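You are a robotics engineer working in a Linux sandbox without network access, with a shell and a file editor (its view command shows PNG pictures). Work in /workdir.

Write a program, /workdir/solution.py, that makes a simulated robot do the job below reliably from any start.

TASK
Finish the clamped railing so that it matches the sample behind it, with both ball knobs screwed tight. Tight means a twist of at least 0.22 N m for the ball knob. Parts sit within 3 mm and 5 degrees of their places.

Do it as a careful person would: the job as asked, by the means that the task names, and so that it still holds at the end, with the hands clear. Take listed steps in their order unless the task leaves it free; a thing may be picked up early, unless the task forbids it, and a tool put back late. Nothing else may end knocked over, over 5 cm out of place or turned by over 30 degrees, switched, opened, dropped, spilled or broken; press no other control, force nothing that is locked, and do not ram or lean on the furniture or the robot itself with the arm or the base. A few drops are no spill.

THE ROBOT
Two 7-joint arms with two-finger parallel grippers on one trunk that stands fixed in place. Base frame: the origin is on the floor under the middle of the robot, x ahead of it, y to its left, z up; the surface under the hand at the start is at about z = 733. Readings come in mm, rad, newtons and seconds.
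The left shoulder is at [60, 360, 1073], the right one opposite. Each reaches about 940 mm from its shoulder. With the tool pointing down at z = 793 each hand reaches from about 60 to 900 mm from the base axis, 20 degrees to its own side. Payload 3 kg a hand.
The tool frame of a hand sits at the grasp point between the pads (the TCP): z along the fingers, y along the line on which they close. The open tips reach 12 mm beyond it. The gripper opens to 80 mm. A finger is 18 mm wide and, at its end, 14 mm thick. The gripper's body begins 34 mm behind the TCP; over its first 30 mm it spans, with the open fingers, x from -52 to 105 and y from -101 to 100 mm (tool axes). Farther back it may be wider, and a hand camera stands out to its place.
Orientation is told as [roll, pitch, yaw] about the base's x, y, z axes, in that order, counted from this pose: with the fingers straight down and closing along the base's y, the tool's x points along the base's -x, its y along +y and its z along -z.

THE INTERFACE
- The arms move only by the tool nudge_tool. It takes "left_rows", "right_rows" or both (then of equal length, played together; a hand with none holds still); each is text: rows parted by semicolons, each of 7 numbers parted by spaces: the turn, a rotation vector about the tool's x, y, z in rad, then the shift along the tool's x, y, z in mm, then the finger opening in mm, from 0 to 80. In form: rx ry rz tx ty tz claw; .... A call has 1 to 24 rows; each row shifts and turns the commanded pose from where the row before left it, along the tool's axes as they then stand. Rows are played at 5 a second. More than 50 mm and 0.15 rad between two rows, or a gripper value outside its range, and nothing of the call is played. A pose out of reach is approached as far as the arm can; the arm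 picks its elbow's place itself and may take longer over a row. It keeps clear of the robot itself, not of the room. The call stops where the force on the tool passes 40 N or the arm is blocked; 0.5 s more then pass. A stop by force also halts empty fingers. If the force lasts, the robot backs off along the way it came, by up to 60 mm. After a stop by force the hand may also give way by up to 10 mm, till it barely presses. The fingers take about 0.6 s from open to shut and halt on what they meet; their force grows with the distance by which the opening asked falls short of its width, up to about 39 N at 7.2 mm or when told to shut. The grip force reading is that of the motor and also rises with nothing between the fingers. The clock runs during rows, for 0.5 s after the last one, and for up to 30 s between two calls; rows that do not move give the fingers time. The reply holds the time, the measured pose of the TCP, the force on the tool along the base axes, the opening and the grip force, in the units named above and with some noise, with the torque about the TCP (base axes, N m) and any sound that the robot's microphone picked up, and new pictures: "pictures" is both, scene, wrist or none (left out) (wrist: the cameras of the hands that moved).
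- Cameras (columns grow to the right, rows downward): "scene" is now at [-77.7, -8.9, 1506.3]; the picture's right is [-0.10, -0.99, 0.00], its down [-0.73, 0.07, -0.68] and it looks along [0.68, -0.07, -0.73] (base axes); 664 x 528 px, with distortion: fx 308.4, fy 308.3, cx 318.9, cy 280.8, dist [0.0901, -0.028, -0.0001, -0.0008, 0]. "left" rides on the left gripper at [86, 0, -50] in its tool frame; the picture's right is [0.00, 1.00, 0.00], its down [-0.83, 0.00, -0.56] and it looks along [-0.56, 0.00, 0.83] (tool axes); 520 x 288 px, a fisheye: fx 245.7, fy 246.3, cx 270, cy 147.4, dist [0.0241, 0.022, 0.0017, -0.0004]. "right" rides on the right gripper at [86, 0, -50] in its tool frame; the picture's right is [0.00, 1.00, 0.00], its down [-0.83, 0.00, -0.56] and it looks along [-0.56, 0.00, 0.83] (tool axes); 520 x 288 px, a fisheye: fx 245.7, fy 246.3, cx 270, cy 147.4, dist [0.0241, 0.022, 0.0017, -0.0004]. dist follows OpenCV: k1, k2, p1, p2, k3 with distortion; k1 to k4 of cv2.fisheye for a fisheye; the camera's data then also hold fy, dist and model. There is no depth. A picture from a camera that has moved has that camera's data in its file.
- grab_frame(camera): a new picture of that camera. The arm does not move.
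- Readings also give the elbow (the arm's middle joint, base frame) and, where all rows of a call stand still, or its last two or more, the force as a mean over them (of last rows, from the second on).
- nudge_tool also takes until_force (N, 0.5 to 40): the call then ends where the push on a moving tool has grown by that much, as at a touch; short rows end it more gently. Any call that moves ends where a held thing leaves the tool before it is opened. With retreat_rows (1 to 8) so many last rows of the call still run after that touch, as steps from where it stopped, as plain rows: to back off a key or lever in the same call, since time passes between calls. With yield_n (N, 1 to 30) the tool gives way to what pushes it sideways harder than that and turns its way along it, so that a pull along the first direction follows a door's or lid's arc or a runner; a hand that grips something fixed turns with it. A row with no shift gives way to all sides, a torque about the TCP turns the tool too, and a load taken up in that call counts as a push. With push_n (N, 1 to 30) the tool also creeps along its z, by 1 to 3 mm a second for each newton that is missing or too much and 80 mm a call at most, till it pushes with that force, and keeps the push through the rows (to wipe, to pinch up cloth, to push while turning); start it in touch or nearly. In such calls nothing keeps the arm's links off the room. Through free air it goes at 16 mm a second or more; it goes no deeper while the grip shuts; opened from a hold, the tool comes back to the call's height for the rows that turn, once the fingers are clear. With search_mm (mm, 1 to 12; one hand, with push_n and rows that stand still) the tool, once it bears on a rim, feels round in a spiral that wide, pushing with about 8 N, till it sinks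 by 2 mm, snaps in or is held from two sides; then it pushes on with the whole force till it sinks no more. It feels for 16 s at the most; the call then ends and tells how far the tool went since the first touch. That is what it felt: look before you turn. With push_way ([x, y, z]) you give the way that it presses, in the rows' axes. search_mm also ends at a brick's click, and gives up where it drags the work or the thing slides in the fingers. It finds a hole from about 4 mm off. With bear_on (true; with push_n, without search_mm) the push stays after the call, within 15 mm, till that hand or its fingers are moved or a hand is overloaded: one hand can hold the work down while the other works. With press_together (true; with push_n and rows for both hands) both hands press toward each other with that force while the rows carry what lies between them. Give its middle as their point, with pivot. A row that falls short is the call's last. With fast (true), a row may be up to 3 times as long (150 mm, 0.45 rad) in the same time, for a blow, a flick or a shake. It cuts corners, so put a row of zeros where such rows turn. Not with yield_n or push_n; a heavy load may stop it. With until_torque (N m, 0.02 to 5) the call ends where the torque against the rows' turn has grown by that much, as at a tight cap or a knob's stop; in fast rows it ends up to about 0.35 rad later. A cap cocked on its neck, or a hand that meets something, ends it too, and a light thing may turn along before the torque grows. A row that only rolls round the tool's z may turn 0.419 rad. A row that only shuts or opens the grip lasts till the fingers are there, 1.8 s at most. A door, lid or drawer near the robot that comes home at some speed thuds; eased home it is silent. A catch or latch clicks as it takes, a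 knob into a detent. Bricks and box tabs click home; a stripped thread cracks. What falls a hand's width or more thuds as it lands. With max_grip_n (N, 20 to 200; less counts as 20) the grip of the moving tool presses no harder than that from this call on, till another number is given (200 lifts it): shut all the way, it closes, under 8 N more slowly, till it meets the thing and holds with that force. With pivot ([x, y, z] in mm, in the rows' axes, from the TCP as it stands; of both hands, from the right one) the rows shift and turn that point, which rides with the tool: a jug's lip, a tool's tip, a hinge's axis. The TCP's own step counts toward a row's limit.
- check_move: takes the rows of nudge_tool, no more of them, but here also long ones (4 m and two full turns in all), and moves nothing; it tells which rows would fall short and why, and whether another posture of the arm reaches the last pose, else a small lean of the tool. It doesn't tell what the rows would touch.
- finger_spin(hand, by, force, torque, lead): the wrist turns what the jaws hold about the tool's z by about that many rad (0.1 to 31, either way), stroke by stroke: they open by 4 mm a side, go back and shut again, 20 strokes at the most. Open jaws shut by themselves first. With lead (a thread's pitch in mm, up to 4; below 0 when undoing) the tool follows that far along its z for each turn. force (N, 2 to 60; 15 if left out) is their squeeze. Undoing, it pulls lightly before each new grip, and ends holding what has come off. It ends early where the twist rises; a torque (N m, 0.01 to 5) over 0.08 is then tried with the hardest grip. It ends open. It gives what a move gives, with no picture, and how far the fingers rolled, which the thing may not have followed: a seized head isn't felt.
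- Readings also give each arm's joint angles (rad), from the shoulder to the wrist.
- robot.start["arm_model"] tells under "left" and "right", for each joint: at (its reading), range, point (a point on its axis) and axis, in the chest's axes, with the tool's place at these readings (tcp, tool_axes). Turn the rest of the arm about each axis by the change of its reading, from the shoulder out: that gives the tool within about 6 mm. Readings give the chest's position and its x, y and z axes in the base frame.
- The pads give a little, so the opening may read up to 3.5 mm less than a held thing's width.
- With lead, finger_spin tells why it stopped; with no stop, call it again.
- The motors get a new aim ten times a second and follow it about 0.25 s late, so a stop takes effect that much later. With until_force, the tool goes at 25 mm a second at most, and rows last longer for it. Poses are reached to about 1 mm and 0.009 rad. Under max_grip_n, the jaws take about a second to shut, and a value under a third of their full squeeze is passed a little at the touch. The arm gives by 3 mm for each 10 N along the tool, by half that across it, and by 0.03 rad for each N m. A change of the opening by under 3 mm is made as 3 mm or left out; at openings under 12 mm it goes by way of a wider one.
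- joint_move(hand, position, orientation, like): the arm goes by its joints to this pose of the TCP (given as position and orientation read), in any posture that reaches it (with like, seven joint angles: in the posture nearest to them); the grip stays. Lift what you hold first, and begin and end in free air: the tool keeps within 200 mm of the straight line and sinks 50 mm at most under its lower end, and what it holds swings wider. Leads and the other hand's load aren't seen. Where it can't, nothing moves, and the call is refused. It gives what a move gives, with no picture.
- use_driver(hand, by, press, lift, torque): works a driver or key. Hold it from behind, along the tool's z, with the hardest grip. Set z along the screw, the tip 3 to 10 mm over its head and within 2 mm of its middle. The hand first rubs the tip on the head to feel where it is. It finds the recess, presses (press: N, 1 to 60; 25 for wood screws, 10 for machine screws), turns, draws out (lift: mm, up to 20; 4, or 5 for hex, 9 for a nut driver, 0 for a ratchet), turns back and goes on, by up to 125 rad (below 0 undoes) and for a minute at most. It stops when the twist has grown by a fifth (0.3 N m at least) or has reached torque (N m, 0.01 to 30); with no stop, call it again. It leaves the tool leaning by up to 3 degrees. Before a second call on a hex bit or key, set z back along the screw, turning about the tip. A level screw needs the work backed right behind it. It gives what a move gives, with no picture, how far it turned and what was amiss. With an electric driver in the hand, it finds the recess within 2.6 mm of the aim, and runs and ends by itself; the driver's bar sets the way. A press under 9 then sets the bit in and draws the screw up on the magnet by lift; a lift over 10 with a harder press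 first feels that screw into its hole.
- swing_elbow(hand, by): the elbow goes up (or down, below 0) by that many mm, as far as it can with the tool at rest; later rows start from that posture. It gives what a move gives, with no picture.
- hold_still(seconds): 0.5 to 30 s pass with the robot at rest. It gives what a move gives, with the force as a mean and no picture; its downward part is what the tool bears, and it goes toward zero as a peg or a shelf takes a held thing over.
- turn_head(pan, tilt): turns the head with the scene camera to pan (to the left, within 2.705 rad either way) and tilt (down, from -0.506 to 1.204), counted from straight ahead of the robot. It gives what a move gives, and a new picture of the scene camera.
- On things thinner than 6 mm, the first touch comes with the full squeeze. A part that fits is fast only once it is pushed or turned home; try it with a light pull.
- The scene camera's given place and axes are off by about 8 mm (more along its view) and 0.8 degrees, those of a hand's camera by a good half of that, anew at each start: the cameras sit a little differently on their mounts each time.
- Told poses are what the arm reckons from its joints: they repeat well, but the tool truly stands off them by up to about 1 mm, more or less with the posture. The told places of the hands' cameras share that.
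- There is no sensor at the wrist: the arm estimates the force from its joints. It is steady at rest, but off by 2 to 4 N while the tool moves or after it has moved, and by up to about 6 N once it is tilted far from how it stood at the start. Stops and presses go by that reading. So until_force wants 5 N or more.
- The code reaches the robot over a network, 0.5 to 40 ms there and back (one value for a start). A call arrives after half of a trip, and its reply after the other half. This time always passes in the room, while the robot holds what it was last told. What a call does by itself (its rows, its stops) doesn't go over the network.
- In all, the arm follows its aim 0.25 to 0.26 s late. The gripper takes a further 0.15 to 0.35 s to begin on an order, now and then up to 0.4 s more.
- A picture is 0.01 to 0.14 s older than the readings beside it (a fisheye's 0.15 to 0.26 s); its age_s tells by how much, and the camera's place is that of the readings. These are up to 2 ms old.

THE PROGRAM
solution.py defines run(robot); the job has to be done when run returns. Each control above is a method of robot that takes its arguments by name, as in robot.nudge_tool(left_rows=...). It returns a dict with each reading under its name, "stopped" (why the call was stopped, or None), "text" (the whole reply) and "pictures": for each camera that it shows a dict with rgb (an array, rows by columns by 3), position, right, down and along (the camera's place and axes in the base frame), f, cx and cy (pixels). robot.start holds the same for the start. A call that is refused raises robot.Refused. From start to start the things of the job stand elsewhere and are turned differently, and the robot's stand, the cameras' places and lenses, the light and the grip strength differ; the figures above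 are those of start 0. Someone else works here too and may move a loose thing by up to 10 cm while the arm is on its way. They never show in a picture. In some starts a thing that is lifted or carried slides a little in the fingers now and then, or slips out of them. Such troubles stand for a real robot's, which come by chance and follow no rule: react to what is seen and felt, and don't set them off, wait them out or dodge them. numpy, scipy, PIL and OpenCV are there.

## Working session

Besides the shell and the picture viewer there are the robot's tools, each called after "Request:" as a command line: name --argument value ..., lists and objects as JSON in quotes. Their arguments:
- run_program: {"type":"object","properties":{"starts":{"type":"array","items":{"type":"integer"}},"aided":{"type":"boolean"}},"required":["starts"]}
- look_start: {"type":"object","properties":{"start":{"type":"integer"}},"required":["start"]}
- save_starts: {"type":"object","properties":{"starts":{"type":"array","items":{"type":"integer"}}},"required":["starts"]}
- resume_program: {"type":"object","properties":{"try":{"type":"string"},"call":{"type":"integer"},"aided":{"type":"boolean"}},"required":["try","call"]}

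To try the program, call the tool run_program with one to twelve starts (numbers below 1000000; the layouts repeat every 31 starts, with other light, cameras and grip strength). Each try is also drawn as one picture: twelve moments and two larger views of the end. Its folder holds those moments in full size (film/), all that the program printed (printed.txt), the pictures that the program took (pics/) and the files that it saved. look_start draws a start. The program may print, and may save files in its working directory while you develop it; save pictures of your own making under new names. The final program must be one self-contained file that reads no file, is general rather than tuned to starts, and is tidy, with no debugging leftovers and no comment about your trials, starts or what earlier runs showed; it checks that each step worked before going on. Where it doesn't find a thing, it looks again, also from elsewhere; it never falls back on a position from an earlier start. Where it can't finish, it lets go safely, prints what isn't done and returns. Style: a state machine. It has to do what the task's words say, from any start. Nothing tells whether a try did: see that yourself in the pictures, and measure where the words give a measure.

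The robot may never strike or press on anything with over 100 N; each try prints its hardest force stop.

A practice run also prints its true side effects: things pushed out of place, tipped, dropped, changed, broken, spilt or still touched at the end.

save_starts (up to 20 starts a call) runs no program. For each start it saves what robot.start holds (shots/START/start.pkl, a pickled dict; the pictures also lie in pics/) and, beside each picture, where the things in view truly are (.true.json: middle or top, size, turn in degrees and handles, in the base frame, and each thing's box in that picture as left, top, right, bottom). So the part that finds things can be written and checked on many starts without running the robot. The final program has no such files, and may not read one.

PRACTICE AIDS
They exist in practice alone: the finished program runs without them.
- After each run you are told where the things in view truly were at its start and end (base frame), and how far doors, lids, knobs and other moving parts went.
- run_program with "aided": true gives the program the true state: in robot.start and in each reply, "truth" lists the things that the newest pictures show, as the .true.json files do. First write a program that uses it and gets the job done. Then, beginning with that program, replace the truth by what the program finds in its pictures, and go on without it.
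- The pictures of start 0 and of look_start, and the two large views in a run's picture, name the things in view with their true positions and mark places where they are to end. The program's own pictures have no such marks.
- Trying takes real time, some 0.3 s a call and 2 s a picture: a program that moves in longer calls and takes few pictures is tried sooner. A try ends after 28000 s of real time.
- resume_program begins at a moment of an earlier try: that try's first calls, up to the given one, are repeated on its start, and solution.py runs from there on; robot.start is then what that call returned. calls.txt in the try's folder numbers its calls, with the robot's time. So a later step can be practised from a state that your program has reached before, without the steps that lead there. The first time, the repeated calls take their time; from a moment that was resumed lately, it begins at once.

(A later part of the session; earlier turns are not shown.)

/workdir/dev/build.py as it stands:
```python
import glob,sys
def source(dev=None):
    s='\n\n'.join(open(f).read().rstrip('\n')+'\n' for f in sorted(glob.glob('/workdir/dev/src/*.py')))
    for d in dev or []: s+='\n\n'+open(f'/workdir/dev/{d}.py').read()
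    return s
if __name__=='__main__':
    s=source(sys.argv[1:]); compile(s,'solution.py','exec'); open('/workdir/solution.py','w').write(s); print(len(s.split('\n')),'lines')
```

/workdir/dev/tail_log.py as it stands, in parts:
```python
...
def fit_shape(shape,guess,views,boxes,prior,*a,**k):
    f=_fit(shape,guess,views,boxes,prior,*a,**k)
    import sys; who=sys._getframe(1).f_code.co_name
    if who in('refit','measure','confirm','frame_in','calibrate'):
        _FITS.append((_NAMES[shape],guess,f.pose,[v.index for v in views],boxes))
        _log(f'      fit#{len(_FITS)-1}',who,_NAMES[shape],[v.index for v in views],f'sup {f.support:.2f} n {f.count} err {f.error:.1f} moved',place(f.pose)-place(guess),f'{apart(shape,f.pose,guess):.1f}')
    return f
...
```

```bash
cd /workdir/dev/src; cat 08*.py 09*.py
```

```text
# ---------------------------------------------------------------- what is known of the table

def guard(low, high, at=pose()):
    """A block of space to keep out of."""
    return Thing(Shape("guard", [block(low, high, "other", 100)]), at)


class Scene:
    """Finds and keeps the poses of the frame, the fixed things round it and the parts."""

    def __init__(self, rig):
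        self.rig, self.frame, self.surveyed = rig, None, False
        self.fixtures, self.loose, self.seats = [], [], []

    def fitted(self):
        return [seat.part for seat in self.seats if seat.part]

    def things(self, but=None):
        return [thing for thing in self.fixtures + self.loose + self.fitted() if thing is not but]

    def missing(self):
        """The shapes of the parts that are neither fitted nor known to lie somewhere."""
        shapes = [seat.shape for seat in self.seats if not seat.part]
        for part in self.loose:
            shapes.remove(part.shape)
        return shapes

    def open_seats(self):
        """The empty seats whose turn it is."""
        empty = [seat for seat in self.seats if not seat.part]
        return [seat for seat in empty if seat.stage == empty[0].stage]

    def guards(self):
        """Wherever something may stand that has not been found yet."""
        if self.frame is None:
            return [guard((350, -800, TABLE), (1150, 800, TABLE + 320))]
        zones = [((-450, -400, -36), (450, -120, 290)), ((-700, -120, -36), (700, 400, 30)),
                 ((-700, -120, -36), (-250, 400, 160)), ((250, -120, -36), (700, 400, 160))]
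        return [guard(*zone, self.frame) for zone in zones if not self.surveyed]

    def terrain(self, but=None, extra=()):
        return Terrain(self.things(but) + self.guards() + list(extra))

    def park(self):
        terrain = self.terrain()
        for hand in HANDS:
            self.rig.park(hand, terrain)

    def locate(self):
        """Finds the frame with the head's camera, turning the head if it has to."""
        pan, tilt = self.rig.readings["head pan, tilt"]
        for turn_by in (0, -0.3, 0.3, -0.6, 0.6):
            if turn_by:
                self.rig.call("turn_head", pan=pan + turn_by, tilt=tilt)
            view = self.rig.look("scene")
            self.frame = find_frame(view)
            if self.frame is not None:
                self.fixtures = [Thing(FRAME, self.frame)]
                return
        raise Setback("the frame is not in sight")

    def tour(self, hand, targets, varied=False):
        """Pictures of sets of points, given in the frame's axes, each from some distance."""
        terrain, boxes, views = self.terrain(), solids(self.things()), []
        for points, distance in targets:
            view = self.rig.look_at(hand, carried(self.frame, points), distance, terrain, boxes, views if varied else ())
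            views += [view] if view else []
        return views

    def table_views(self, close_ups=False, distance=330):
        """Pictures of the whole table by all cameras; with close_ups, also of the frame's holes from several sides."""
        holes = grid(SLOT_X, [0], [2])
        whole = np.concatenate([holes, grid([-POST_X, POST_X], [0], [STUD_TOP])])
        zones = [((0, 100, 200, 300), (-48, -90, -160)), ((250, 370, 490), (-120, 20, 160)), ((0, 120, 240), (50, 150, 280))]
        views = [self.rig.look("scene")]
        for hand, side in zip(HANDS, (1, -1)):
            if close_ups:
                views += self.tour(hand, [(whole, 330), (holes, 200), (holes, 280), (holes, 240)], varied=True)
            views += self.tour(hand, [(grid(side * np.array(xs), ys, [-20]), distance) for xs, ys in zones])
            self.rig.park(hand, self.terrain())
        return views

    def calibrate(self, views):
        """Fits the frame and the mounts of the cameras to each other."""
        fit = fit_shape(FRAME, self.frame, views, solids([]), level_prior(TABLE + FRAME_FOOT, give=0.5),
                        (30, 22, 16, 12, 8, 6, 4, 2.5, 2), list(self.rig.cameras.values()))
        if fit.support < 0.55:
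            for camera in self.rig.cameras.values():
                camera.adjust(np.zeros(6))
            raise Setback("the cameras do not agree on where the frame is")
        self.frame = self.fixtures[0].pose = fit.pose

    def read_pattern(self, views):
        """Finds the sample and learns from it which baluster goes where."""
        sample = find_sample(views, self.frame)
        if sample is None:
            raise Setback("the sample is not in sight")
        boxes = solids(self.fixtures)
        pattern = read_sample(views, sample, boxes)
        for hand in HANDS:
            if pattern is None:
                points = carried(inverse(self.frame) @ sample, grid(SLOT_X, [0], [30, 120]))
                views = views + self.tour(hand, [(points, 300), (points, 380)], varied=True)
                self.rig.park(hand, self.terrain())
                pattern = read_sample(views, sample, boxes)
        if pattern is None:
            raise Setback("the sample's balusters cannot be made out")
        self.fixtures.append(Thing(SAMPLE, sample))
        self.seats = railing_seats(pattern)

    def take_stock(self, views):
        """Forgets the loose parts and finds them anew, with the racks that are not known yet."""
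        for seat in self.seats:
            if seat.part and self.gone(seat.part, views):
                seat.part, seat.tight = None, False
        self.loose = []
        racks = [shape for shape in (LONG_RACK, SHORT_RACK) if all(thing.shape is not shape for thing in self.fixtures)]
        for thing in find_parts(views, self.frame, self.things(), self.missing() + racks):
            (self.fixtures if thing.shape in racks else self.loose).append(thing)
        self.surveyed = self.surveyed or not self.missing()

    def gone(self, thing, views):
        """Whether views that have a thing's place in sight do not show it there."""
        found = [find_edges(view, thing.shape, thing.pose, solids(self.things(thing)), 4) for view in views]
        shown = sum((edges.weights > 0.3).sum() for edges in found)
        due = sum(((edges.weights > 0.3) | edges.due).sum() for edges in found)
        return due > 0.3 * len(outline(thing.shape, np.array([300.0, 0, 300]))[0]) and shown < 0.35 * due

    def refit(self, part, views, reaches=(8, 5, 3, 2), swing=0.03):
        """Corrects a loose part's pose by new views; False if they do not show it about there."""
        def prior(at):
            spin = turn_vector(axes(aligning(part.shape, part.pose, at)))
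            return np.append(spin / [0.01, 0.01, swing], (at[2, 3] - part.pose[2, 3]) / 0.7)

        fit = fit_shape(part.shape, part.pose, views, solids(self.things(part)), prior, reaches)
        if trusted(fit) and fit.error < 3:
            part.pose = fit.pose
        return trusted(fit)

    def frame_in(self, views, boxes):
        """The frame's pose as some views show it, which takes out what they are off by."""
        fit = fit_shape(FRAME, self.frame, views, boxes, near_prior(self.frame, 1.0, 0.001), (3, 2))
        return fit.pose if trusted(fit) else self.frame
# ---------------------------------------------------------------- what to do next

@dataclass
class Step:
    """A hold on a part and what for: to fit it into a seat, to shove it, or else to lay it aside."""
    part: Thing
    hold: Hold
    seat: Seat = None
    stroke: np.ndarray = None
    shift: np.ndarray = None


def approach_stops(tool):
    """Where the tool pauses on its way down to a pose: high over it, just clear of the part, and there."""
    near = shifted(tool, 30 * way_out(tool))
    return [shifted(near, 65 * UP), near, tool]


class Tactics:
    """Offers next steps, the most useful first."""

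    def __init__(self, scene, planner):
        self.scene, self.planner = scene, planner

    def later_terrain(self, part, seats):
        """The terrain, without one part, once some seats are filled."""
        return self.scene.terrain(part, [Thing(s.shape, self.scene.frame @ s.local) for s in seats if not s.part])

    def finished_terrain(self, part):
        return self.later_terrain(part, [seat for seat in self.scene.seats if seat.stage == 0])

    def fits(self, part, seat):
        """The holds with which a part goes into a seat when its turn has come."""
        terrain = self.later_terrain(part, [other for other in self.scene.seats if other.stage < seat.stage])
        return self.planner.holds(seat.shape, self.scene.frame @ seat.local, terrain, fitting_grips(seat))

    def next_fits(self, part):
        """The best few holds that take a part into any empty seat of its shape, scored by the worst seat."""
        seats = [seat for seat in self.scene.seats if seat.shape is part.shape and not seat.part]
        tables = [{(fit.hand, fit.grip): fit for fit in self.fits(part, seat)} for seat in seats]
        fits = [replace(fit, score=min(table[key].score if key in table else -3 for table in tables))
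                for key, fit in tables[0].items() if part.shape not in PRESSES or abs(fit.grip.pitch) < 0.9]
        return sorted(fits, key=lambda fit: -fit.score)[:6]

    def lying_on(self, part):
        """The balusters that are propped up on a part."""
        propped = [other for other in self.scene.loose if other is not part and other.shape in PRESSES
                   and not upright(other.pose) and other.pose[2, 3] > max(part.pose[2, 3], TABLE + 16) + 4]
        return [other for other in propped if Terrain([other]).room(carried(part.pose, part.shape.skin)) < 2.5]

    def hemmed_in(self, part):
        """Whether a part has no fair hold at all, or would lose it once the balusters stand."""
        later = best_score(self.planner.picks(part, self.finished_terrain(part)))
        if later > GOOD:
            return False
        now = best_score(self.planner.picks(part, self.scene.terrain(part)))
        return later < now - 0.2 or (part.shape in PRESSES and not upright(part.pose))

    def direct(self, part, seat, least):
        """Steps that take a part to a seat in one grip."""
        fits = {(fit.hand, fit.grip): fit.score for fit in self.fits(part, seat)}
        picks = self.planner.holds(part.shape, part.pose, self.scene.terrain(part), fitting_grips(seat))
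        scores = [(pick.score + fits[pick.hand, pick.grip], pick) for pick in picks
                  if min(pick.score, fits.get((pick.hand, pick.grip), -np.inf) + 1) > least]
        return [(score, Step(part, pick, seat)) for score, pick in scores]

    def aside(self, part, picks):
        """Steps that lay a part where it is easy to fit from."""
        holds = [hold for hand in HANDS for hold in [pick for pick in picks if pick.hand == hand][:4]]
        pairs = self.planner.way_stations(part, holds, self.next_fits(part), self.scene.frame, self.finished_terrain(part))
        return [Step(part, hold) for hold in {id(hold): hold for hold, _ in pairs}.values()]

    def freeing(self, part):
        """Steps that get a part out of where it lies: by a grip, by shoving it, or by clearing its neighbours."""
        for other in self.lying_on(part):
            yield from self.freeing(other)
        terrain = self.scene.terrain(part)
        picks = self.planner.picks(part, terrain)
        score = best_score(picks)
        if score > FAIR:
            yield from self.aside(part, picks)
        if part.shape in PRESSES and not upright(part.pose):
            yield from (Step(part, hold, None, *ways) for hold, *ways in self.planner.shoves(part, terrain, score + 0.4))
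        for other in self.scene.loose:
            if other is not part and Terrain([other]).room(footprint(part.shape, part.pose)) < 35:
                yield from self.aside(other, self.planner.picks(other, self.scene.terrain(other)))
        if score <= FAIR:
            yield from self.aside(part, picks)

    def steps(self):
        seats = self.scene.open_seats()
        due = [part for part in self.scene.loose if any(seat.shape is part.shape for seat in seats)]
        if seats[0].stage == 0:
            hemmed = [part for part in self.scene.loose if self.hemmed_in(part)]
            for part in sorted(hemmed, key=lambda part: -best_score(self.planner.picks(part, self.scene.terrain(part)))):
                yield from self.freeing(part)
        for shape in dict.fromkeys(seat.shape for seat in seats):
            parts = [part for part in due if part.shape is shape]
            for least in (GOOD - 0.3, -np.inf):
                for seat in (seat for seat in seats if seat.shape is shape):
                    options = [option for part in parts if not self.lying_on(part) for option in self.direct(part, seat, least)]
                    yield from (step for _, step in sorted(options, key=lambda option: -option[0])[:6])
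                for part in parts:
                    if least == -np.inf or not (upright(part.pose) or part.laid):
                        yield from self.freeing(part)
```

```bash
cd /workdir/dev/src; cat 10*.py; cat ../S.py; cat ../t19.py; cat ../t18.py; cat ../sb.sh
```

```text
# ---------------------------------------------------------------- the job, as a state machine

class Job:
    """Each state does a step, checks it and returns the next state; a Setback leads to recover."""
    MOST_SETBACKS, MOST_STEPS, MOST_VAIN_SURVEYS = 30, 70, 3
    HOVER = 12.0
    PECKS = np.array([(0, 0, 0), (0, 0, 0), (3.5, 0, 0), (-3.5, 0, 0), (0, 3.5, 0), (0, -3.5, 0)])
    TIGHT_TWIST, THREAD_PITCH = 0.35, 1.25

    def __init__(self, robot):
        self.rig = Rig(robot)
        self.scene, self.planner = Scene(self.rig), Planner(self.rig.arms)
        self.tactics = Tactics(self.scene, self.planner)
        self.step = self.held = self.helper = None
        self.setbacks = self.steps_taken = self.vain_surveys = 0

    # ------------------------------------------------------------ looking

    def study(self):
        """Finds the frame, calibrates the cameras on it, reads the sample and finds the parts."""
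        self.scene.park()
        self.scene.locate()
        views = self.scene.table_views(close_ups=True)
        self.scene.calibrate(views)
        self.scene.read_pattern(views)
        self.scene.take_stock(views)
        return self.survey if self.scene.missing() else self.choose

    def survey(self):
        """Looks over the table again, and from other distances as long as a part is missing."""
        self.scene.park()
        views = []
        for distance in (330, 240, 440):
            views += self.scene.table_views(distance=distance)
            self.scene.take_stock(views)
            if not self.scene.missing():
                break
        return self.choose

    def choose(self):
        scene, rig = self.scene, self.rig
        scene.park()
        self.step = self.helper = None
        self.steps_taken += 1
        if self.steps_taken > self.MOST_STEPS:
            return self.give_up
        view = rig.look("scene")
        if not self.vain_surveys and any(scene.gone(thing, [view]) for thing in scene.loose + scene.fitted()):
            self.vain_surveys += 1
            return self.survey
        for seat in scene.seats:
            if seat.shape is KNOB and seat.part and not seat.tight:
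                return self.return_to_knob
        if not scene.open_seats():
            return self.inspect
        terrain = scene.terrain()
        for step in self.tactics.steps():
            if self.feasible(step, terrain):
                self.step, self.vain_surveys = step, 0
                return self.pick if step.stroke is None else self.shove
        self.vain_surveys += 1
        return self.survey if self.vain_surveys <= self.MOST_VAIN_SURVEYS else self.give_up

    def feasible(self, step, terrain):
        stops = approach_stops(step.hold.tool)
        if step.stroke is not None:
            stops += approach_stops(shifted(step.hold.tool, step.stroke))[::-1]
        return self.rig.reaches(step.hold.hand, stops, terrain, opening=step.hold.opening)

    # ------------------------------------------------------------ taking hold

    def home_in(self):
        """Brings the hand to just over its hold, correcting it by two pictures; gives the hold's tool pose."""
        scene, rig, part, hold = self.scene, self.rig, self.step.part, self.step.hold
        hand, tool, planned = hold.hand, hold.tool, part.pose
        if not rig.travel(hand, approach_stops(tool)[0], scene.terrain(), opening=hold.opening):
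            raise Setback(f"there is no way to the {part.shape.name}")
        views = []
        for options in ({"until_force": 15}, {}):
            views.append(rig.look(hand))
            near_by = [other for other in scene.loose if np.linalg.norm(place(other.pose) - place(tool)) < 250]
            if not scene.refit(part, views) or any(scene.gone(other, views[-1:]) for other in near_by):
                raise Setback(f"the {part.shape.name}, or a thing beside it, is no longer where it was")
            if apart(part.shape, part.pose, planned) > 8:
                return None
            tool = aligning(part.shape, planned, part.pose) @ hold.tool
            if rig.glide(hand, approach_stops(tool)[1], **options):
                raise Setback(f"the hand met something over the {part.shape.name}")
        return tool

    def pick(self):
        rig, part, hold = self.rig, self.step.part, self.step.hold
        hand, tool = hold.hand, self.home_in()
        if tool is None:
            return self.choose
        self.planner.failed.append(tool)
        if rig.glide(hand, tool, until_force=10) and rig.miss(hand, tool) > 4:
            raise Setback(f"the fingers met something beside the {part.shape.name}")
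        rig.grip(hand, *np.arange(hold.opening, hold.grip.width, -5), 0)
        if not rig.holding(hand):
            raise Setback(f"the fingers shut beside the {part.shape.name}")
        self.scene.loose.remove(part)
        self.held = inverse(hold.tool) @ hold.part_pose
        high, near, _ = approach_stops(rig.aims[hand])
        stopped = rig.glide(hand, near, until_force=20) or rig.glide(hand, high)
        if stopped:
            raise Setback(f"the {part.shape.name} did not come up: {stopped}")
        self.measure([rig.look(hand)])
        self.planner.failed.pop()
        return self.carry

    def shove(self):
        """Presses on a baluster with shut fingertips and moves them: it slides lengthwise and rolls crosswise."""
        scene, rig, step, part = self.scene, self.rig, self.step, self.step.part
        hand, tool = step.hold.hand, self.home_in()
        if tool is None:
            return self.choose
        self.planner.failed.append(tool)
        rig.glide(hand, shifted(tool, 5 * UP), until_force=15)
        if not rig.glide(hand, shifted(tool, -7 * UP), (1.5, 0.05), until_force=8) or rig.miss(hand, tool) > 5:
            raise Setback(f"the fingertips did not find the top of the {part.shape.name}")
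        start = rig.aims[hand]
        rig.glide(hand, shifted(start, step.stroke), (4, 0.05), until_force=18)
        share = np.linalg.norm(place(rig.aims[hand]) - place(start)) / np.linalg.norm(step.stroke)
        rig.glide(hand, shifted(rig.aims[hand], 8 * UP), (2, 0.05))
        rig.glide(hand, shifted(rig.aims[hand], 85 * UP))
        before, part.pose = part.pose, shifted(part.pose, share * step.shift)
        if not scene.refit(part, [rig.look(hand)], (20, 13, 8, 5, 3, 2), 0.2):
            raise Setback(f"the {part.shape.name} did not follow the fingertips")
        if apart(part.shape, part.pose, before) > 3:
            self.planner.failed.pop()
        return self.choose

    def measure(self, views):
        """Finds how the held part lies in the hand, also after it has slid or swung; False if the views don't tell."""
        rig, part, hand = self.rig, self.step.part, self.step.hold.hand
        if not rig.holding(hand):
            raise Setback(f"the {part.shape.name} has left the fingers")
        tool, boxes = rig.tool(hand), solids(self.scene.things())

        def fitted(swing, slide, give):
            guess = tool @ pose(rotation=turn([0, swing, 0])) @ self.held @ pose(slide * np.eye(3)[2 * part.shape.round])
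            prior = near_prior(guess, give * np.array([1, 0.4, 1]), give * np.array([0.008, 0.02, 0.008]))
            return fit_shape(part.shape, guess, views, boxes, prior, (8, 5, 3, 2) if give > 2 else (4, 3, 2))

        best = fitted(0, 0, 1.5)
        for swing, slide in itertools.product((0, -0.2, 0.2, -0.45, 0.45, -0.8, 0.8, -1.2, 1.2, -1.6, 1.6), (0, -10, 10)):
            fit = fitted(swing, slide, 5)
            if trusted(fit) and fit.count > (1 if fit.error < 0.7 else 1.2) * best.count:
                best = fit
            if best.support > 0.75:
                break
        if best.support > 0.55:
            self.held = inverse(tool) @ best.pose
        part.pose = tool @ self.held
        return best.support > 0.55

    # ------------------------------------------------------------ putting down

    def grip_in_use(self):
        width = self.rig.width(self.step.hold.hand) + 1
        return replace(self.step.hold.grip, tool=inverse(self.held), width=width, merit=0)

    def carry(self):
        """Takes the part over its seat; if it has none or cannot get there, over a free spot of the table."""
        rig, step, terrain = self.rig, self.step, self.scene.terrain()
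        hand, shape, grip = step.hold.hand, step.part.shape, self.grip_in_use()
        load = carried(self.held, shape.cloud)

        def goes_to(goal, lift, tries):
            for hold in self.planner.holds(shape, goal, terrain, [grip], [hand], tries):
                over = shifted(hold.tool, lift * UP)
                if rig.reaches(hand, [over, hold.tool], terrain, load):
                    step.hold = replace(hold, grip=step.hold.grip)
                    return rig.travel(hand, over, terrain, load)
            return False

        if step.seat and goes_to(self.scene.frame @ step.seat.local, step.seat.entry + self.HOVER, 12):
            return self.fit
        step.seat = None
        stations = self.planner.way_stations(step.part, [replace(step.hold, grip=grip)], self.tactics.next_fits(step.part),
                                             self.scene.frame, self.tactics.finished_terrain(step.part))
        for _, spot in stations:
            if goes_to(spot, 30, 2):
                return self.lay_down
        raise Setback(f"there is no place for the {shape.name}")

    def straighten(self, goal, lift):
        """Moves the hand so that the part hangs lift mm over a pose; gives how far it was off."""
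        rig, part, hand = self.rig, self.step.part, self.step.hold.hand
        over = shifted(goal, lift * UP)
        change, off = aligning(part.shape, part.pose, over), apart(part.shape, part.pose, over)
        aim = change @ rig.aims[hand]
        if not self.scene.terrain().room(carried(shifted(aim, -lift * UP), BODY_CLOUD)):
            raise Setback(f"the {part.shape.name} lies too far askew in the fingers")
        if off > 0.5 and rig.glide(hand, aim):
            raise Setback(f"the {part.shape.name} met something")
        part.pose = rig.tool(hand) @ self.held
        return off

    def lower(self, height, force):
        """Lowers the part till it bears; gives how far it then is over a height."""
        rig, part, hand = self.rig, self.step.part, self.step.hold.hand
        rig.glide(hand, shifted(rig.aims[hand], (height - 3 - part.pose[2, 3]) * UP), (5, 0.05), until_force=force)
        if not rig.holding(hand):
            raise Setback(f"the {part.shape.name} has left the fingers")
        part.pose = rig.tool(hand) @ self.held
        return part.pose[2, 3] - height

    def let_go(self):
        rig, hand = self.rig, self.step.hold.hand
        rig.grip(hand, rig.width(hand) + 4, max(self.step.hold.opening, rig.width(hand) + 7))
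        self.held = None
        high, near, _ = approach_stops(rig.aims[hand])
        if rig.glide(hand, near, until_force=15) or rig.glide(hand, high):
            raise Setback("the hand caught on something as it left")

    def lay_down(self):
        scene, rig, part, hold = self.scene, self.rig, self.step.part, self.step.hold
        self.measure([rig.look(hold.hand)])
        self.straighten(hold.part_pose, 30)
        if self.lower(hold.part_pose[2, 3], 8) > 12:
            raise Setback(f"something is in the way under the {part.shape.name}")
        self.let_go()
        part.pose, part.laid = hold.part_pose, True
        scene.loose.append(part)
        if not scene.refit(part, [rig.look(hold.hand)]):
            raise Setback(f"the {part.shape.name} did not stay where it was laid")
        return self.choose

    # ------------------------------------------------------------ fitting

    def close_views(self, at):
        """Pictures of the part in work by the working hand and, where it finds a place to look from, the other."""
        rig, hand, shape = self.rig, self.step.hold.hand, self.step.part.shape
        views, helper = [rig.look(hand)], other_hand(hand)
        if self.helper:
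            return views + [rig.look(helper)]
        terrain = self.scene.terrain(extra=[Thing(shape, at)])
        boxes = joined(solids(self.scene.things(self.step.part)), hand_boxes(rig.tool(hand), 40))
        view = rig.look_at(helper, carried(at, shape.cloud[::max(1, len(shape.cloud) // 20)]), 260, terrain, boxes, views)
        self.helper = helper if view else None
        return views + [view] if view else views

    def fit(self):
        """Lines the part up over its seat by sight and lowers it; tries again, and beside, if it stays high."""
        scene, rig, part, seat, hand = self.scene, self.rig, self.step.part, self.step.seat, self.step.hold.hand
        lift, local = seat.entry + self.HOVER, inverse(scene.frame) @ self.step.hold.part_pose
        for peck in self.PECKS:
            for _ in range(3):
                views = self.close_views(rig.tool(hand) @ self.held)
                seen = self.measure(views)
                goal = shifted(scene.frame_in(views, solids([part] + scene.things(scene.fixtures[0]))) @ local, peck)
                if self.straighten(goal, lift) < 5 or not seen:
                    break
            above = self.lower(goal[2, 3], 15 if part.shape is RAIL else 10)
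            if part.shape is KNOB and 8.5 < above < 15:
                rig.play(hand, [], push_n=10, search_mm=5)
                above += (rig.tool(hand) @ self.held)[2, 3] - part.pose[2, 3]
            if above < (9 if part.shape is KNOB else 3):
                return self.screw if part.shape is KNOB else self.release
            rig.glide(hand, shifted(rig.aims[hand], (lift - above) * UP), until_force=20)
        raise Setback(f"the {part.shape.name} does not go into its place")

    def confirm(self, seat, part):
        """Checks by sight that a part sits in its seat."""
        scene, at = self.scene, self.scene.frame @ seat.local
        views = self.close_views(at)
        boxes = solids(scene.things(part))
        fit = fit_shape(part.shape, at, views, boxes, near_prior(at, 2, 0.02), (8, 5, 3, 2))
        at = scene.frame_in(views, solids(scene.things(scene.fixtures[0]))) @ seat.local
        if not trusted(fit) or apart(part.shape, fit.pose, at) > 4:
            raise Setback(f"the {part.shape.name} does not sit in its place")

    def release(self):
        part, seat = self.step.part, self.step.seat
        self.let_go()
        seat.part, part.pose = part, self.scene.frame @ seat.local
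        self.confirm(seat, part)
        return self.choose

    def screw(self):
        """Turns the knob down its stud till the twist has twice reached the mark."""
        rig, part, seat, hand = self.rig, self.step.part, self.step.seat, self.step.hold.hand
        seat.part, part.pose, self.held = part, self.scene.frame @ seat.local, None
        marks = 0
        for _ in range(10):
            reply = rig.call("finger_spin", hand=hand, by=14, force=15, torque=self.TIGHT_TWIST, lead=self.THREAD_PITCH)
            rig.settle_aim(hand, rig.tool(hand))
            rig.openings[hand] = rig.width(hand)
            marks = marks + 1 if "torque asked" in (reply["stopped"] or "") else 0
            if marks == 2:
                break
        self.let_go()
        self.confirm(seat, part)
        if marks < 2:
            raise Setback("the ball knob does not come tight")
        seat.tight = True
        return self.choose

    def return_to_knob(self):
        """Takes a hand back to a knob that is on its stud but not known to be tight."""
        scene, rig = self.scene, self.rig
        seat = next(seat for seat in scene.seats if seat.shape is KNOB and seat.part and not seat.tight)
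        for hold in self.planner.holds(KNOB, seat.part.pose, scene.terrain(seat.part), fitting_grips(seat)):
            if rig.reaches(hold.hand, approach_stops(hold.tool), scene.terrain()):
                self.step = Step(seat.part, hold, seat)
                high, _, tool = approach_stops(hold.tool)
                rig.travel(hold.hand, high, scene.terrain(), opening=hold.opening)
                if rig.glide(hold.hand, tool, until_force=10):
                    raise Setback("the fingers met something beside the ball knob")
                return self.screw
        raise Setback("there is no way back to the ball knob")

    # ------------------------------------------------------------ ending

    def inspect(self):
        print("The railing is finished and both ball knobs are tight.")
        return None

    def recover(self, setback):
        """Backs the hand off; lays down what it still holds, or lets go of it as low as it can."""
        print(f"Setback: {setback}.")
        self.setbacks += 1
        if not self.scene.seats:
            return self.study if self.setbacks < 3 else self.give_up
        return self.back_off

    def back_off(self):
        rig, step = self.rig, self.step
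        if step:
            hand = step.hold.hand
            if self.held is not None and rig.holding(hand):
                step.part.troubles += 1
                if step.part.troubles < 3:
                    rig.glide(hand, shifted(rig.aims[hand], 40 * UP), until_force=20)
                    if self.helper:
                        rig.park(self.helper, self.scene.terrain())
                    step.seat = self.helper = None
                    self.measure([rig.look(hand)])
                    return self.carry
                rig.glide(hand, shifted(rig.aims[hand], -400 * UP), until_force=8)
            self.step = self.held = None
            rig.grip(hand, max(rig.width(hand) + 10, 30))
            high, near, _ = approach_stops(rig.aims[hand])
            rig.glide(hand, near, until_force=20) or rig.glide(hand, high, until_force=20)
        return self.survey if self.setbacks < self.MOST_SETBACKS else self.give_up

    def give_up(self):
        seats = self.scene.seats
        left = [f"a {seat.shape.name} is not in its place" for seat in seats if not seat.part]
        left += ["a ball knob is not tight" for seat in seats if seat.shape is KNOB and seat.part and not seat.tight]
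        print("Not done: " + ("; ".join(left) if seats else "the frame and the sample were not made out") + ".")
        try:
            self.scene.park()
        except Setback as setback:
            print(f"The hands are not both clear: {setback}.")
        return None


def run(robot):
    job = Job(robot)
    state = job.study
    while state:
        try:
            state = state()
        except Setback as setback:
            state = job.recover(setback)
import sys,pickle,json,time,glob; sys.path.insert(0,'/workdir/dev')
import build
import os
open(f'/tmp/sol_dev{os.getpid()}','w').write(build.source()); os.replace(f'/tmp/sol_dev{os.getpid()}','/tmp/sol_dev.py'); sys.dont_write_bytecode=True; sys.path.insert(0,'/tmp')
from sol_dev import *
import sol_dev
np.set_printoptions(suppress=True,linewidth=200,precision=2)
NOBOX=solids([])
def overlay(view,items,boxes=NOBOX,sc=3,crop=None,reach=2.5):
    im=np.clip(view.rgb*150,0,255); im=(255*(im/255)**0.75).astype(np.uint8)[...,::-1]
    im=cv2.resize(im,None,fx=sc,fy=sc,interpolation=cv2.INTER_CUBIC); allp=[]
    for shape,at in items:
        e=find_edges(view,shape,at,boxes,reach)
        if not len(e.points): continue
        px=view.project(carried(at,e.points))[0]; allp.append(px)
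        for p,t,w,d in zip(px,e.targets,e.weights,e.due):
            cv2.circle(im,tuple(((p+.5)*sc).astype(int)),1,(0,255,0) if w>.3 else (0,0,255) if d else (255,128,0),-1)
            if w>.3: cv2.line(im,tuple(((p+.5)*sc).astype(int)),tuple(((t+.5)*sc).astype(int)),(0,255,255),1)
    if crop is not None and allp:
        p=np.concatenate(allp); a=np.maximum(p.min(0)-crop,0)*sc; b=(p.max(0)+crop)*sc; im=im[int(a[1]):int(b[1]),int(a[0]):int(b[0])]
    return im[::-1,::-1].copy() if view.fisheye else im
def sheet(ims,path='/workdir/dev/a.png',W=1900):
    rows=[];cur=[];w=0
    for i in ims:
        if cur and w+i.shape[1]>W: rows.append(cur);cur=[];w=0
        cur.append(i); w+=i.shape[1]+4
    rows.append(cur); out=[]
    for r in rows:
        H=max(i.shape[0] for i in r); x=np.hstack([cv2.copyMakeBorder(i,0,H-i.shape[0]+4,0,4,0) for i in r]); out.append(x)
    Wm=max(o.shape[1] for o in out); cv2.imwrite(path,np.vstack([cv2.copyMakeBorder(o,0,0,0,Wm-o.shape[1],0) for o in out]))
def true_thing(t):
    n=t['name']; c=np.array(t['centre'],float); yaw=np.radians(t['yaw']); tilt=np.radians(t['tilt'])
    if n=='top rail': return Thing(RAIL,pose(c,yawed(yaw)))
    R=yawed(yaw)@turn([tilt,0,0])
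    if n.startswith('ball'): return Thing(KNOB,pose(c+4*R[:,2],R))
    return Thing(VASE if n.startswith('brown') else BOBBIN,pose(c,R))
def start(s): return pickle.load(open(f'/workdir/shots/{s}/start.pkl','rb'))
def arms_of(st):
    chest=pose(st['chest position'],np.array(st['chest axes']).T)
    return {h:Arm(st['arm_model'][h],chest) for h in HANDS}
def truth(s):
    d={}
    for c in('scene','left','right'):
        for t in json.load(open(f'/workdir/shots/{s}/pics/000_{c}.true.json'))['things']: d[tuple(t['centre'])]=t
    ts=list(d.values()); te=sorted([x['centre'] for x in ts if x['name'].startswith('teal')])
    x0,y0=te[0][0]+30,te[0][1]+310
    F=pose([x0,y0,769],yawed(np.pi/2))
    parts=[true_thing(t) for t in ts if t['name'].split()[0] in('brown','teal','top','ball')]
    fixed=[Thing(FRAME,F),Thing(LONG_RACK,pose([x0,y0+310,743])),Thing(SHORT_RACK,pose([x0+5,y0-310,743])),Thing(SAMPLE,pose([x0+260,y0,827],yawed(np.pi/2)))]
    return F,parts,fixed
def load_views(s):
    f=sorted(glob.glob(f'/workdir/runs/*_start{s}/views.pkl'))[-1]; d=pickle.load(open(f,'rb'))
    class R: start=d['start']
    rig=Rig(R); out=[]
    for t,n,p,b,r in d['views']: rig.readings.update(r); out.append((t,n,rig.view(n,p),r))
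    return rig,out
def found(s):
    return [Thing(getattr(sol_dev,n),p) for n,p in pickle.load(open(f'/tmp/found{s}.pkl','rb'))]
def gs(h): return f"{h.hand[0]}({h.grip.along},{np.degrees(h.grip.pitch):.0f},t{np.degrees(np.arcsin(h.tool[2,1])):.0f})o{h.opening:.0f}s{h.score:.1f}"
class Dump:
    def __init__(s,run):
        f=sorted(glob.glob(f'/workdir/runs/*{run}/dump.pkl'))[-1]; s.d=pickle.load(open(f,'rb')); s.cams={}
        for n,(w,o) in s.d['cams'].items(): c=s.cams[n]=Camera(np.ones(6),w); c.adjust(o)
    def view(s,k):
        n,p,png,told,b=s.d['views'][k]; return View(dict(p,rgb=cv2.imdecode(png,1)),told,s.cams[n],b)
    def fit(s,k):
        n,g,p,vs,b=s.d['fits'][k]; return getattr(sol_dev,n),g,p,[s.view(i) for i in vs],b
    def show(s,*ks,sc=1.8,crop=None,guess=False):
        ims=[]
        for k in ks:
            sh,g,p,vs,b=s.fit(k); ims+=[overlay(v,[(sh,g if guess else p)],b,sc=sc,crop=crop) for v in vs]
        sheet(ims)
    def job(s,k):
        n,c,F,fx,lo,se,r=s.d['states'][k]; j=Job(type('R',(),{'start':s.d['start']})); j.rig.readings.update(r); j.rig.aims={h:j.rig.tool(h) for h in HANDS}
        sc=j.scene; sc.frame=F; sc.surveyed=True; sc.fixtures=[Thing(getattr(sol_dev,n),p) for n,p in fx]; sc.loose=[Thing(getattr(sol_dev,n),p,l) for n,p,l in lo]
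        sc.seats=railing_seats([(VASE,True),(BOBBIN,True)]*2+[(VASE,True)])
        for seat,(f,t) in zip(sc.seats,se): seat.part=Thing(seat.shape,F@seat.local) if f else None; seat.tight=t
        return j
def offline_job(s):
    j=Job(type('R',(),{'start':start(s)})); th=found(s); sc=j.scene; sc.frame=th[0].pose; sc.surveyed=True
    sc.fixtures=[t for t in th if t.shape in(FRAME,SAMPLE,LONG_RACK,SHORT_RACK)]; sc.loose=[t for t in th if t not in sc.fixtures]
    sc.seats=railing_seats([(VASE,True),(BOBBIN,True)]*2+[(VASE,True)]); return j
def teleport(j,h,tool,q=None):
    r=j.rig; q=r.arms[h].solve(tool[None])[0][0] if q is None else q
    r.readings.update({h+'_position':place(tool),h+'_orientation':Rotation.from_matrix(axes(tool)@TOOL_DOWN).as_euler('xyz'),h+'_joint angles':q}); r.aims[h]=tool
from S import *
# usage: t19.py scale run:fit[g] ...
ims=[]; Ds={}
for a in sys.argv[2:]:
    r,ks=a.split(':'); D=Dump(r)
    for k in ks.split(','):
        if k[0]=='v': ims.append(overlay(D.view(int(k[1:])),[],sc=float(sys.argv[1]))); continue
        sh,g,p,vs,b=D.fit(int(k.rstrip('gl')))
        for v in (vs[-1:] if 'l' in k else vs):
            im=overlay(v,[(sh,g if 'g' in k else p)],b,sc=float(sys.argv[1])); cv2.putText(im,f'{r} {k}',(5,18),0,.6,(255,255,0),2); ims.append(im)
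sheet(ims)
# offline dry run of the whole plan (no physics)
from S import *
def dry(s):
    j=offline_job(s); sc,rig=j.scene,j.rig; out=[]; t0=time.time()
    def travel(hand,goal,terrain,load=None,opening=None):
        p=rig.route(hand,goal,terrain,load,opening)
        if p is None: return False
        teleport(j,hand,goal,rig.arms[hand].follow(rig.joints(hand),p)[-1]); return True
    rig.travel=travel
    for it in range(35):
        for h in HANDS: teleport(j,h,rig.rest_pose(h)); rig.readings[h+'_gripper_width']=80
        if not sc.open_seats(): out.append('DONE'); break
        T=sc.terrain(); step=next((st for st in j.tactics.steps() if j.feasible(st,T)),None)
        if step is None: out.append('STUCK'); break
        j.step=step; h=step.hold; tag=step.part.shape.name[:2]+gs(h)
        if step.stroke is not None: step.part.pose=shifted(step.part.pose,step.shift); out.append(f'SHOVE{step.shift[:2].round()}'+tag); continue
        travel(h.hand,approach_stops(h.tool)[0],T); sc.loose.remove(step.part); j.held=inverse(h.tool)@h.part_pose; rig.readings[h.hand+'_gripper_width']=h.grip.width-1
        want=step.seat
        try: n=j.carry().__name__
        except Setback as e: out.append(tag+'!!'+str(e)); break
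        if n=='fit': step.seat.part=step.part; step.part.pose=sc.frame@step.seat.local; out.append((tag if h.score<1 or step.hold.score<0.5 else tag[:3])+(f'>{step.hold.score:.1f}' if step.hold.score<0.5 else '>'))
        else: step.part.pose=step.hold.part_pose; step.part.laid=True; sc.loose.append(step.part); out.append((tag if h.score<1 else tag[:3])+('_NOSEAT' if want else '_'))
    print(s,' '.join(out),f'{time.time()-t0:.0f}s',flush=True)
for s in map(int,sys.argv[1:]): dry(s)
# sb.sh run lines-before : context of each setback
grep -B${2:-4} SETBACK /workdir/runs/$1/log.txt | sed 's/stopped in row//; s/the force on the tool.*got/FORCE/; s/; the commanded pose is now the measured one//; s/   */ /g' | cut -c1-${3:-150}
```

```bash
cd /workdir; sed -i "s/if who in('refit','measure','confirm','frame_in','calibrate'):/if who in('refit','fitted','confirm','frame_in','calibrate'):/" dev/tail_log.py; awk -F'c' '{print}' runs/019_start16/log.txt | sed 's/stopped in row//; s/the force on the tool.*got/FORCE/; s/; the commanded pose is now the measured one//; s/   */ /g' | grep -n "" | sed -n 25,85p | cut -c1-220; cat runs/019_start16/printed.txt
```

```text
25:[177s c77] fit#7 refit VASE [30] sup 0.94 n 103 err 0.5 moved [ 0.8 0.3 -0.1] 1.2
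26:[181s c79] fit#8 refit VASE [30, 31] sup 0.93 n 171 err 0.4 moved [-0.2 -0.4 0.3] 0.9
27:[184s c81] glide [754. 49.3 783.6] at [754.4 49.7 784. ] F [-0.2 0.7 0.4]
28:[186s c82] nudge_tool left {'until_force': 8} -> 9 (left hand): FORCE [754.9 49.9 778.8] F [1. 1. 0.3] w 0.0 
29:[186s c82] glide [754. 49.3 771.6] at [754.9 49.9 778.8] F [1. 1. 0.3]
30:[188s c83] glide [734.9 50.6 778.8] at [735.5 50.5 778.5] F [1.1 0.9 1.8]
31:[190s c84] glide [734.9 50.6 786.8] at [734.5 50.5 786.1] F [ 0.9 1.2 -1.7]
32:[192s c85] glide [734.9 50.6 871.8] at [734.4 50.4 871. ] F [0.6 1.3 0. ]
33:[192s c86] fit#9 refit VASE [32] sup 0.84 n 117 err 0.5 moved [ 0.4 0.1 -0.2] 2.2
34:[192s c86] CHOOSE
35:[197s c88] SHOVE brown baluster [740.2 79.7 748.2] l(-31,14,t-2)o0s1.6 [-16. 0.8 -0. ]
36:[206s c90] fit#10 refit VASE [34] sup 0.73 n 112 err 0.6 moved [ 0. 0.3 -0.3] 0.5
37:[209s c92] fit#11 refit VASE [34, 35] sup 0.81 n 229 err 0.5 moved [-0.2 -0.2 -0.2] 0.6
38:[212s c94] glide [737.5 47.1 784.8] at [737.3 47.5 785.3] F [-0.4 0.3 0.6]
39:[214s c95] nudge_tool left {'until_force': 8} -> 8 (left hand): FORCE [738. 46.4 780.4] F [0. 1.6 0.9] w 0.0 
40:[214s c95] glide [737.5 47.1 772.8] at [738. 46.4 780.4] F [0. 1.6 0.9]
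41:[216s c96] glide [722. 47.2 780.4] at [721.4 47.6 780.6] F [0.1 1.2 0.7]
42:[218s c97] glide [722. 47.2 788.4] at [721.4 47.6 788.1] F [-0.4 0.1 -0.7]
43:[220s c98] glide [722. 47.2 873.4] at [721.8 47.7 873.4] F [0.2 1.2 0.6]
44:[220s c99] fit#12 refit VASE [36] sup 0.91 n 139 err 0.6 moved [-1.8 0.5 -0.1] 3.7
45:[220s c99] CHOOSE
46:[225s c101] PICK brown baluster [730.2 80.6 747.6] l(36,0,t12)o24s0.9 
47:[234s c104] fit#13 refit VASE [38] sup 0.76 n 107 err 0.7 moved [-0.2 -2.2 -0.3] 2.4
48:[237s c106] fit#14 refit VASE [38, 39] sup 0.83 n 206 err 0.5 moved [0.5 0.8 0.2] 1.2
49:[247s c112] CARRY
50:[252s c113] LAY_DOWN brown baluster [723.6 79.8 841.7] l(36,0,t0)o40s2.5 
51:[255s c116] nudge_tool left {'until_force': 8} -> 8 (left hand): FORCE [ 481.9 -128.1 753.7] F [0.6 0.6 0.3] w 14.5 
52:[255s c116] lower -> 0.3
53:[262s c120] fit#15 refit VASE [42] sup 0.89 n 131 err 0.6 moved [ 7. 4.7 -0.5] 13.8
54:[262s c120] CHOOSE
55:[269s c124] PICK brown baluster [ 507.5 -155.3 748. ] r(71,45,t0)o50s2.2 seat 
56:[278s c127] fit#16 refit VASE [44] sup 0.95 n 139 err 0.5 moved [-0.4 0.2 -0.2] 0.6
57:[281s c129] fit#17 refit VASE [44, 45] sup 0.94 n 262 err 0.4 moved [ 0.1 0.1 -0.2] 0.6
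58:[292s c135] CARRY
59:[300s c137] FIT brown baluster [ 506.6 -155.1 842. ] r(71,45,t-0)o50s2.2 seat 
60:[305s c140] fit#18 frame_in FRAME [47, 48] sup 0.99 n 186 err 0.4 moved [ 0.4 -0.8 -0.1] 1.0
61:[308s c143] fit#19 frame_in FRAME [49, 50] sup 0.97 n 183 err 0.5 moved [-0.6 0.6 0.3] 0.9
62:[311s c146] fit#20 frame_in FRAME [51, 52] sup 0.96 n 174 err 0.5 moved [-0.5 0.4 0.3] 0.7
63:[315s c148] nudge_tool right {'until_force': 10} -> 5 (right hand): FORCE [ 796.9 -116.1 932.9] F [0.4 1.2 2.3] w 24.8 
64:[315s c148] lower -> 13.0
65:[316s c151] fit#21 frame_in FRAME [53, 54] sup 0.96 n 182 err 0.4 moved [-0.5 0.4 0.1] 0.7
66:[320s c154] fit#22 frame_in FRAME [55, 56] sup 0.97 n 180 err 0.5 moved [-0.4 0.6 0.2] 0.8
67:[323s c157] fit#23 frame_in FRAME [57, 58] sup 0.96 n 179 err 0.5 moved [-0.5 0.6 0.2] 0.8
68:[326s c159] nudge_tool right {'until_force': 10} -> 6 (right hand): FORCE [ 800.2 -119.1 932.2] F [-1.6 2.6 3. ] w 24.8 
69:[326s c159] lower -> 8.5
70:[328s c162] fit#24 frame_in FRAME [59, 60] sup 0.96 n 181 err 0.5 moved [-0.3 0.1 0. ] 0.4
71:[331s c165] fit#25 frame_in FRAME [61, 62] sup 0.93 n 188 err 0.5 moved [-0.5 0.5 0.2] 0.8
72:[334s c168] fit#26 frame_in FRAME [63, 64] sup 0.96 n 182 err 0.5 moved [-0.3 0. -0.1] 0.4
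73:[339s c170] nudge_tool right {'until_force': 10} -> 7 (right hand): FORCE [ 819.4 -130.4 926.3] F [-1.4 1.7 2.2] w 24.8 
74:[339s c170] lower -> 8.1
75:[341s c173] fit#27 frame_in FRAME [65, 66] sup 0.94 n 184 err 0.5 moved [-0.4 0.1 -0.1] 0.6
76:[343s c176] fit#28 frame_in FRAME [67, 68] sup 0.98 n 181 err 0.4 moved [-0.6 0. -0. ] 0.7
77:[346s c179] fit#29 frame_in FRAME [69, 70] sup 0.95 n 177 err 0.5 moved [-0.5 0.2 -0.1] 0.6
78:[351s c181] nudge_tool right {'until_force': 10} -> 5 (right hand): FORCE [ 806.8 -123.9 928. ] F [-1.6 3.3 0.2] w 24.8 
79:[351s c181] lower -> 12.9
80:[353s c184] fit#30 frame_in FRAME [71, 72] sup 0.93 n 169 err 0.5 moved [-0.4 0.2 0.2] 0.6
81:[356s c187] fit#31 frame_in FRAME [73, 74] sup 0.96 n 181 err 0.5 moved [-0.1 0.3 -0. ] 0.4
82:[358s c190] fit#32 frame_in FRAME [75, 76] sup 0.96 n 193 err 0.4 moved [-0.1 -0.4 -0.1] 0.5
83:[363s c192] nudge_tool right {'until_force': 10} -> 5 (right hand): FORCE [ 801.8 -119.3 931.5] F [-1.1 1.5 2.3] w 24.8 
84:[363s c192] lower -> 16.4
85:[364s c195] fit#33 frame_in FRAME [77, 78] sup 0.96 n 181 err 0.4 moved [-0.1 -0.3 -0.3] 0.5
Setback: the brown baluster does not go into its place.
Setback: there is no place for the brown baluster.
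Setback: there is no place for the brown baluster.
The railing is finished and both ball knobs are tight.
```

```bash
cd /workdir/dev; export OMP_NUM_THREADS=1 OPENBLAS_NUM_THREADS=1; python3 t19.py 1.5 019_start16:v45,v46,v47,v48,v49,v50,v51,v52
```

```text
(no output)
```

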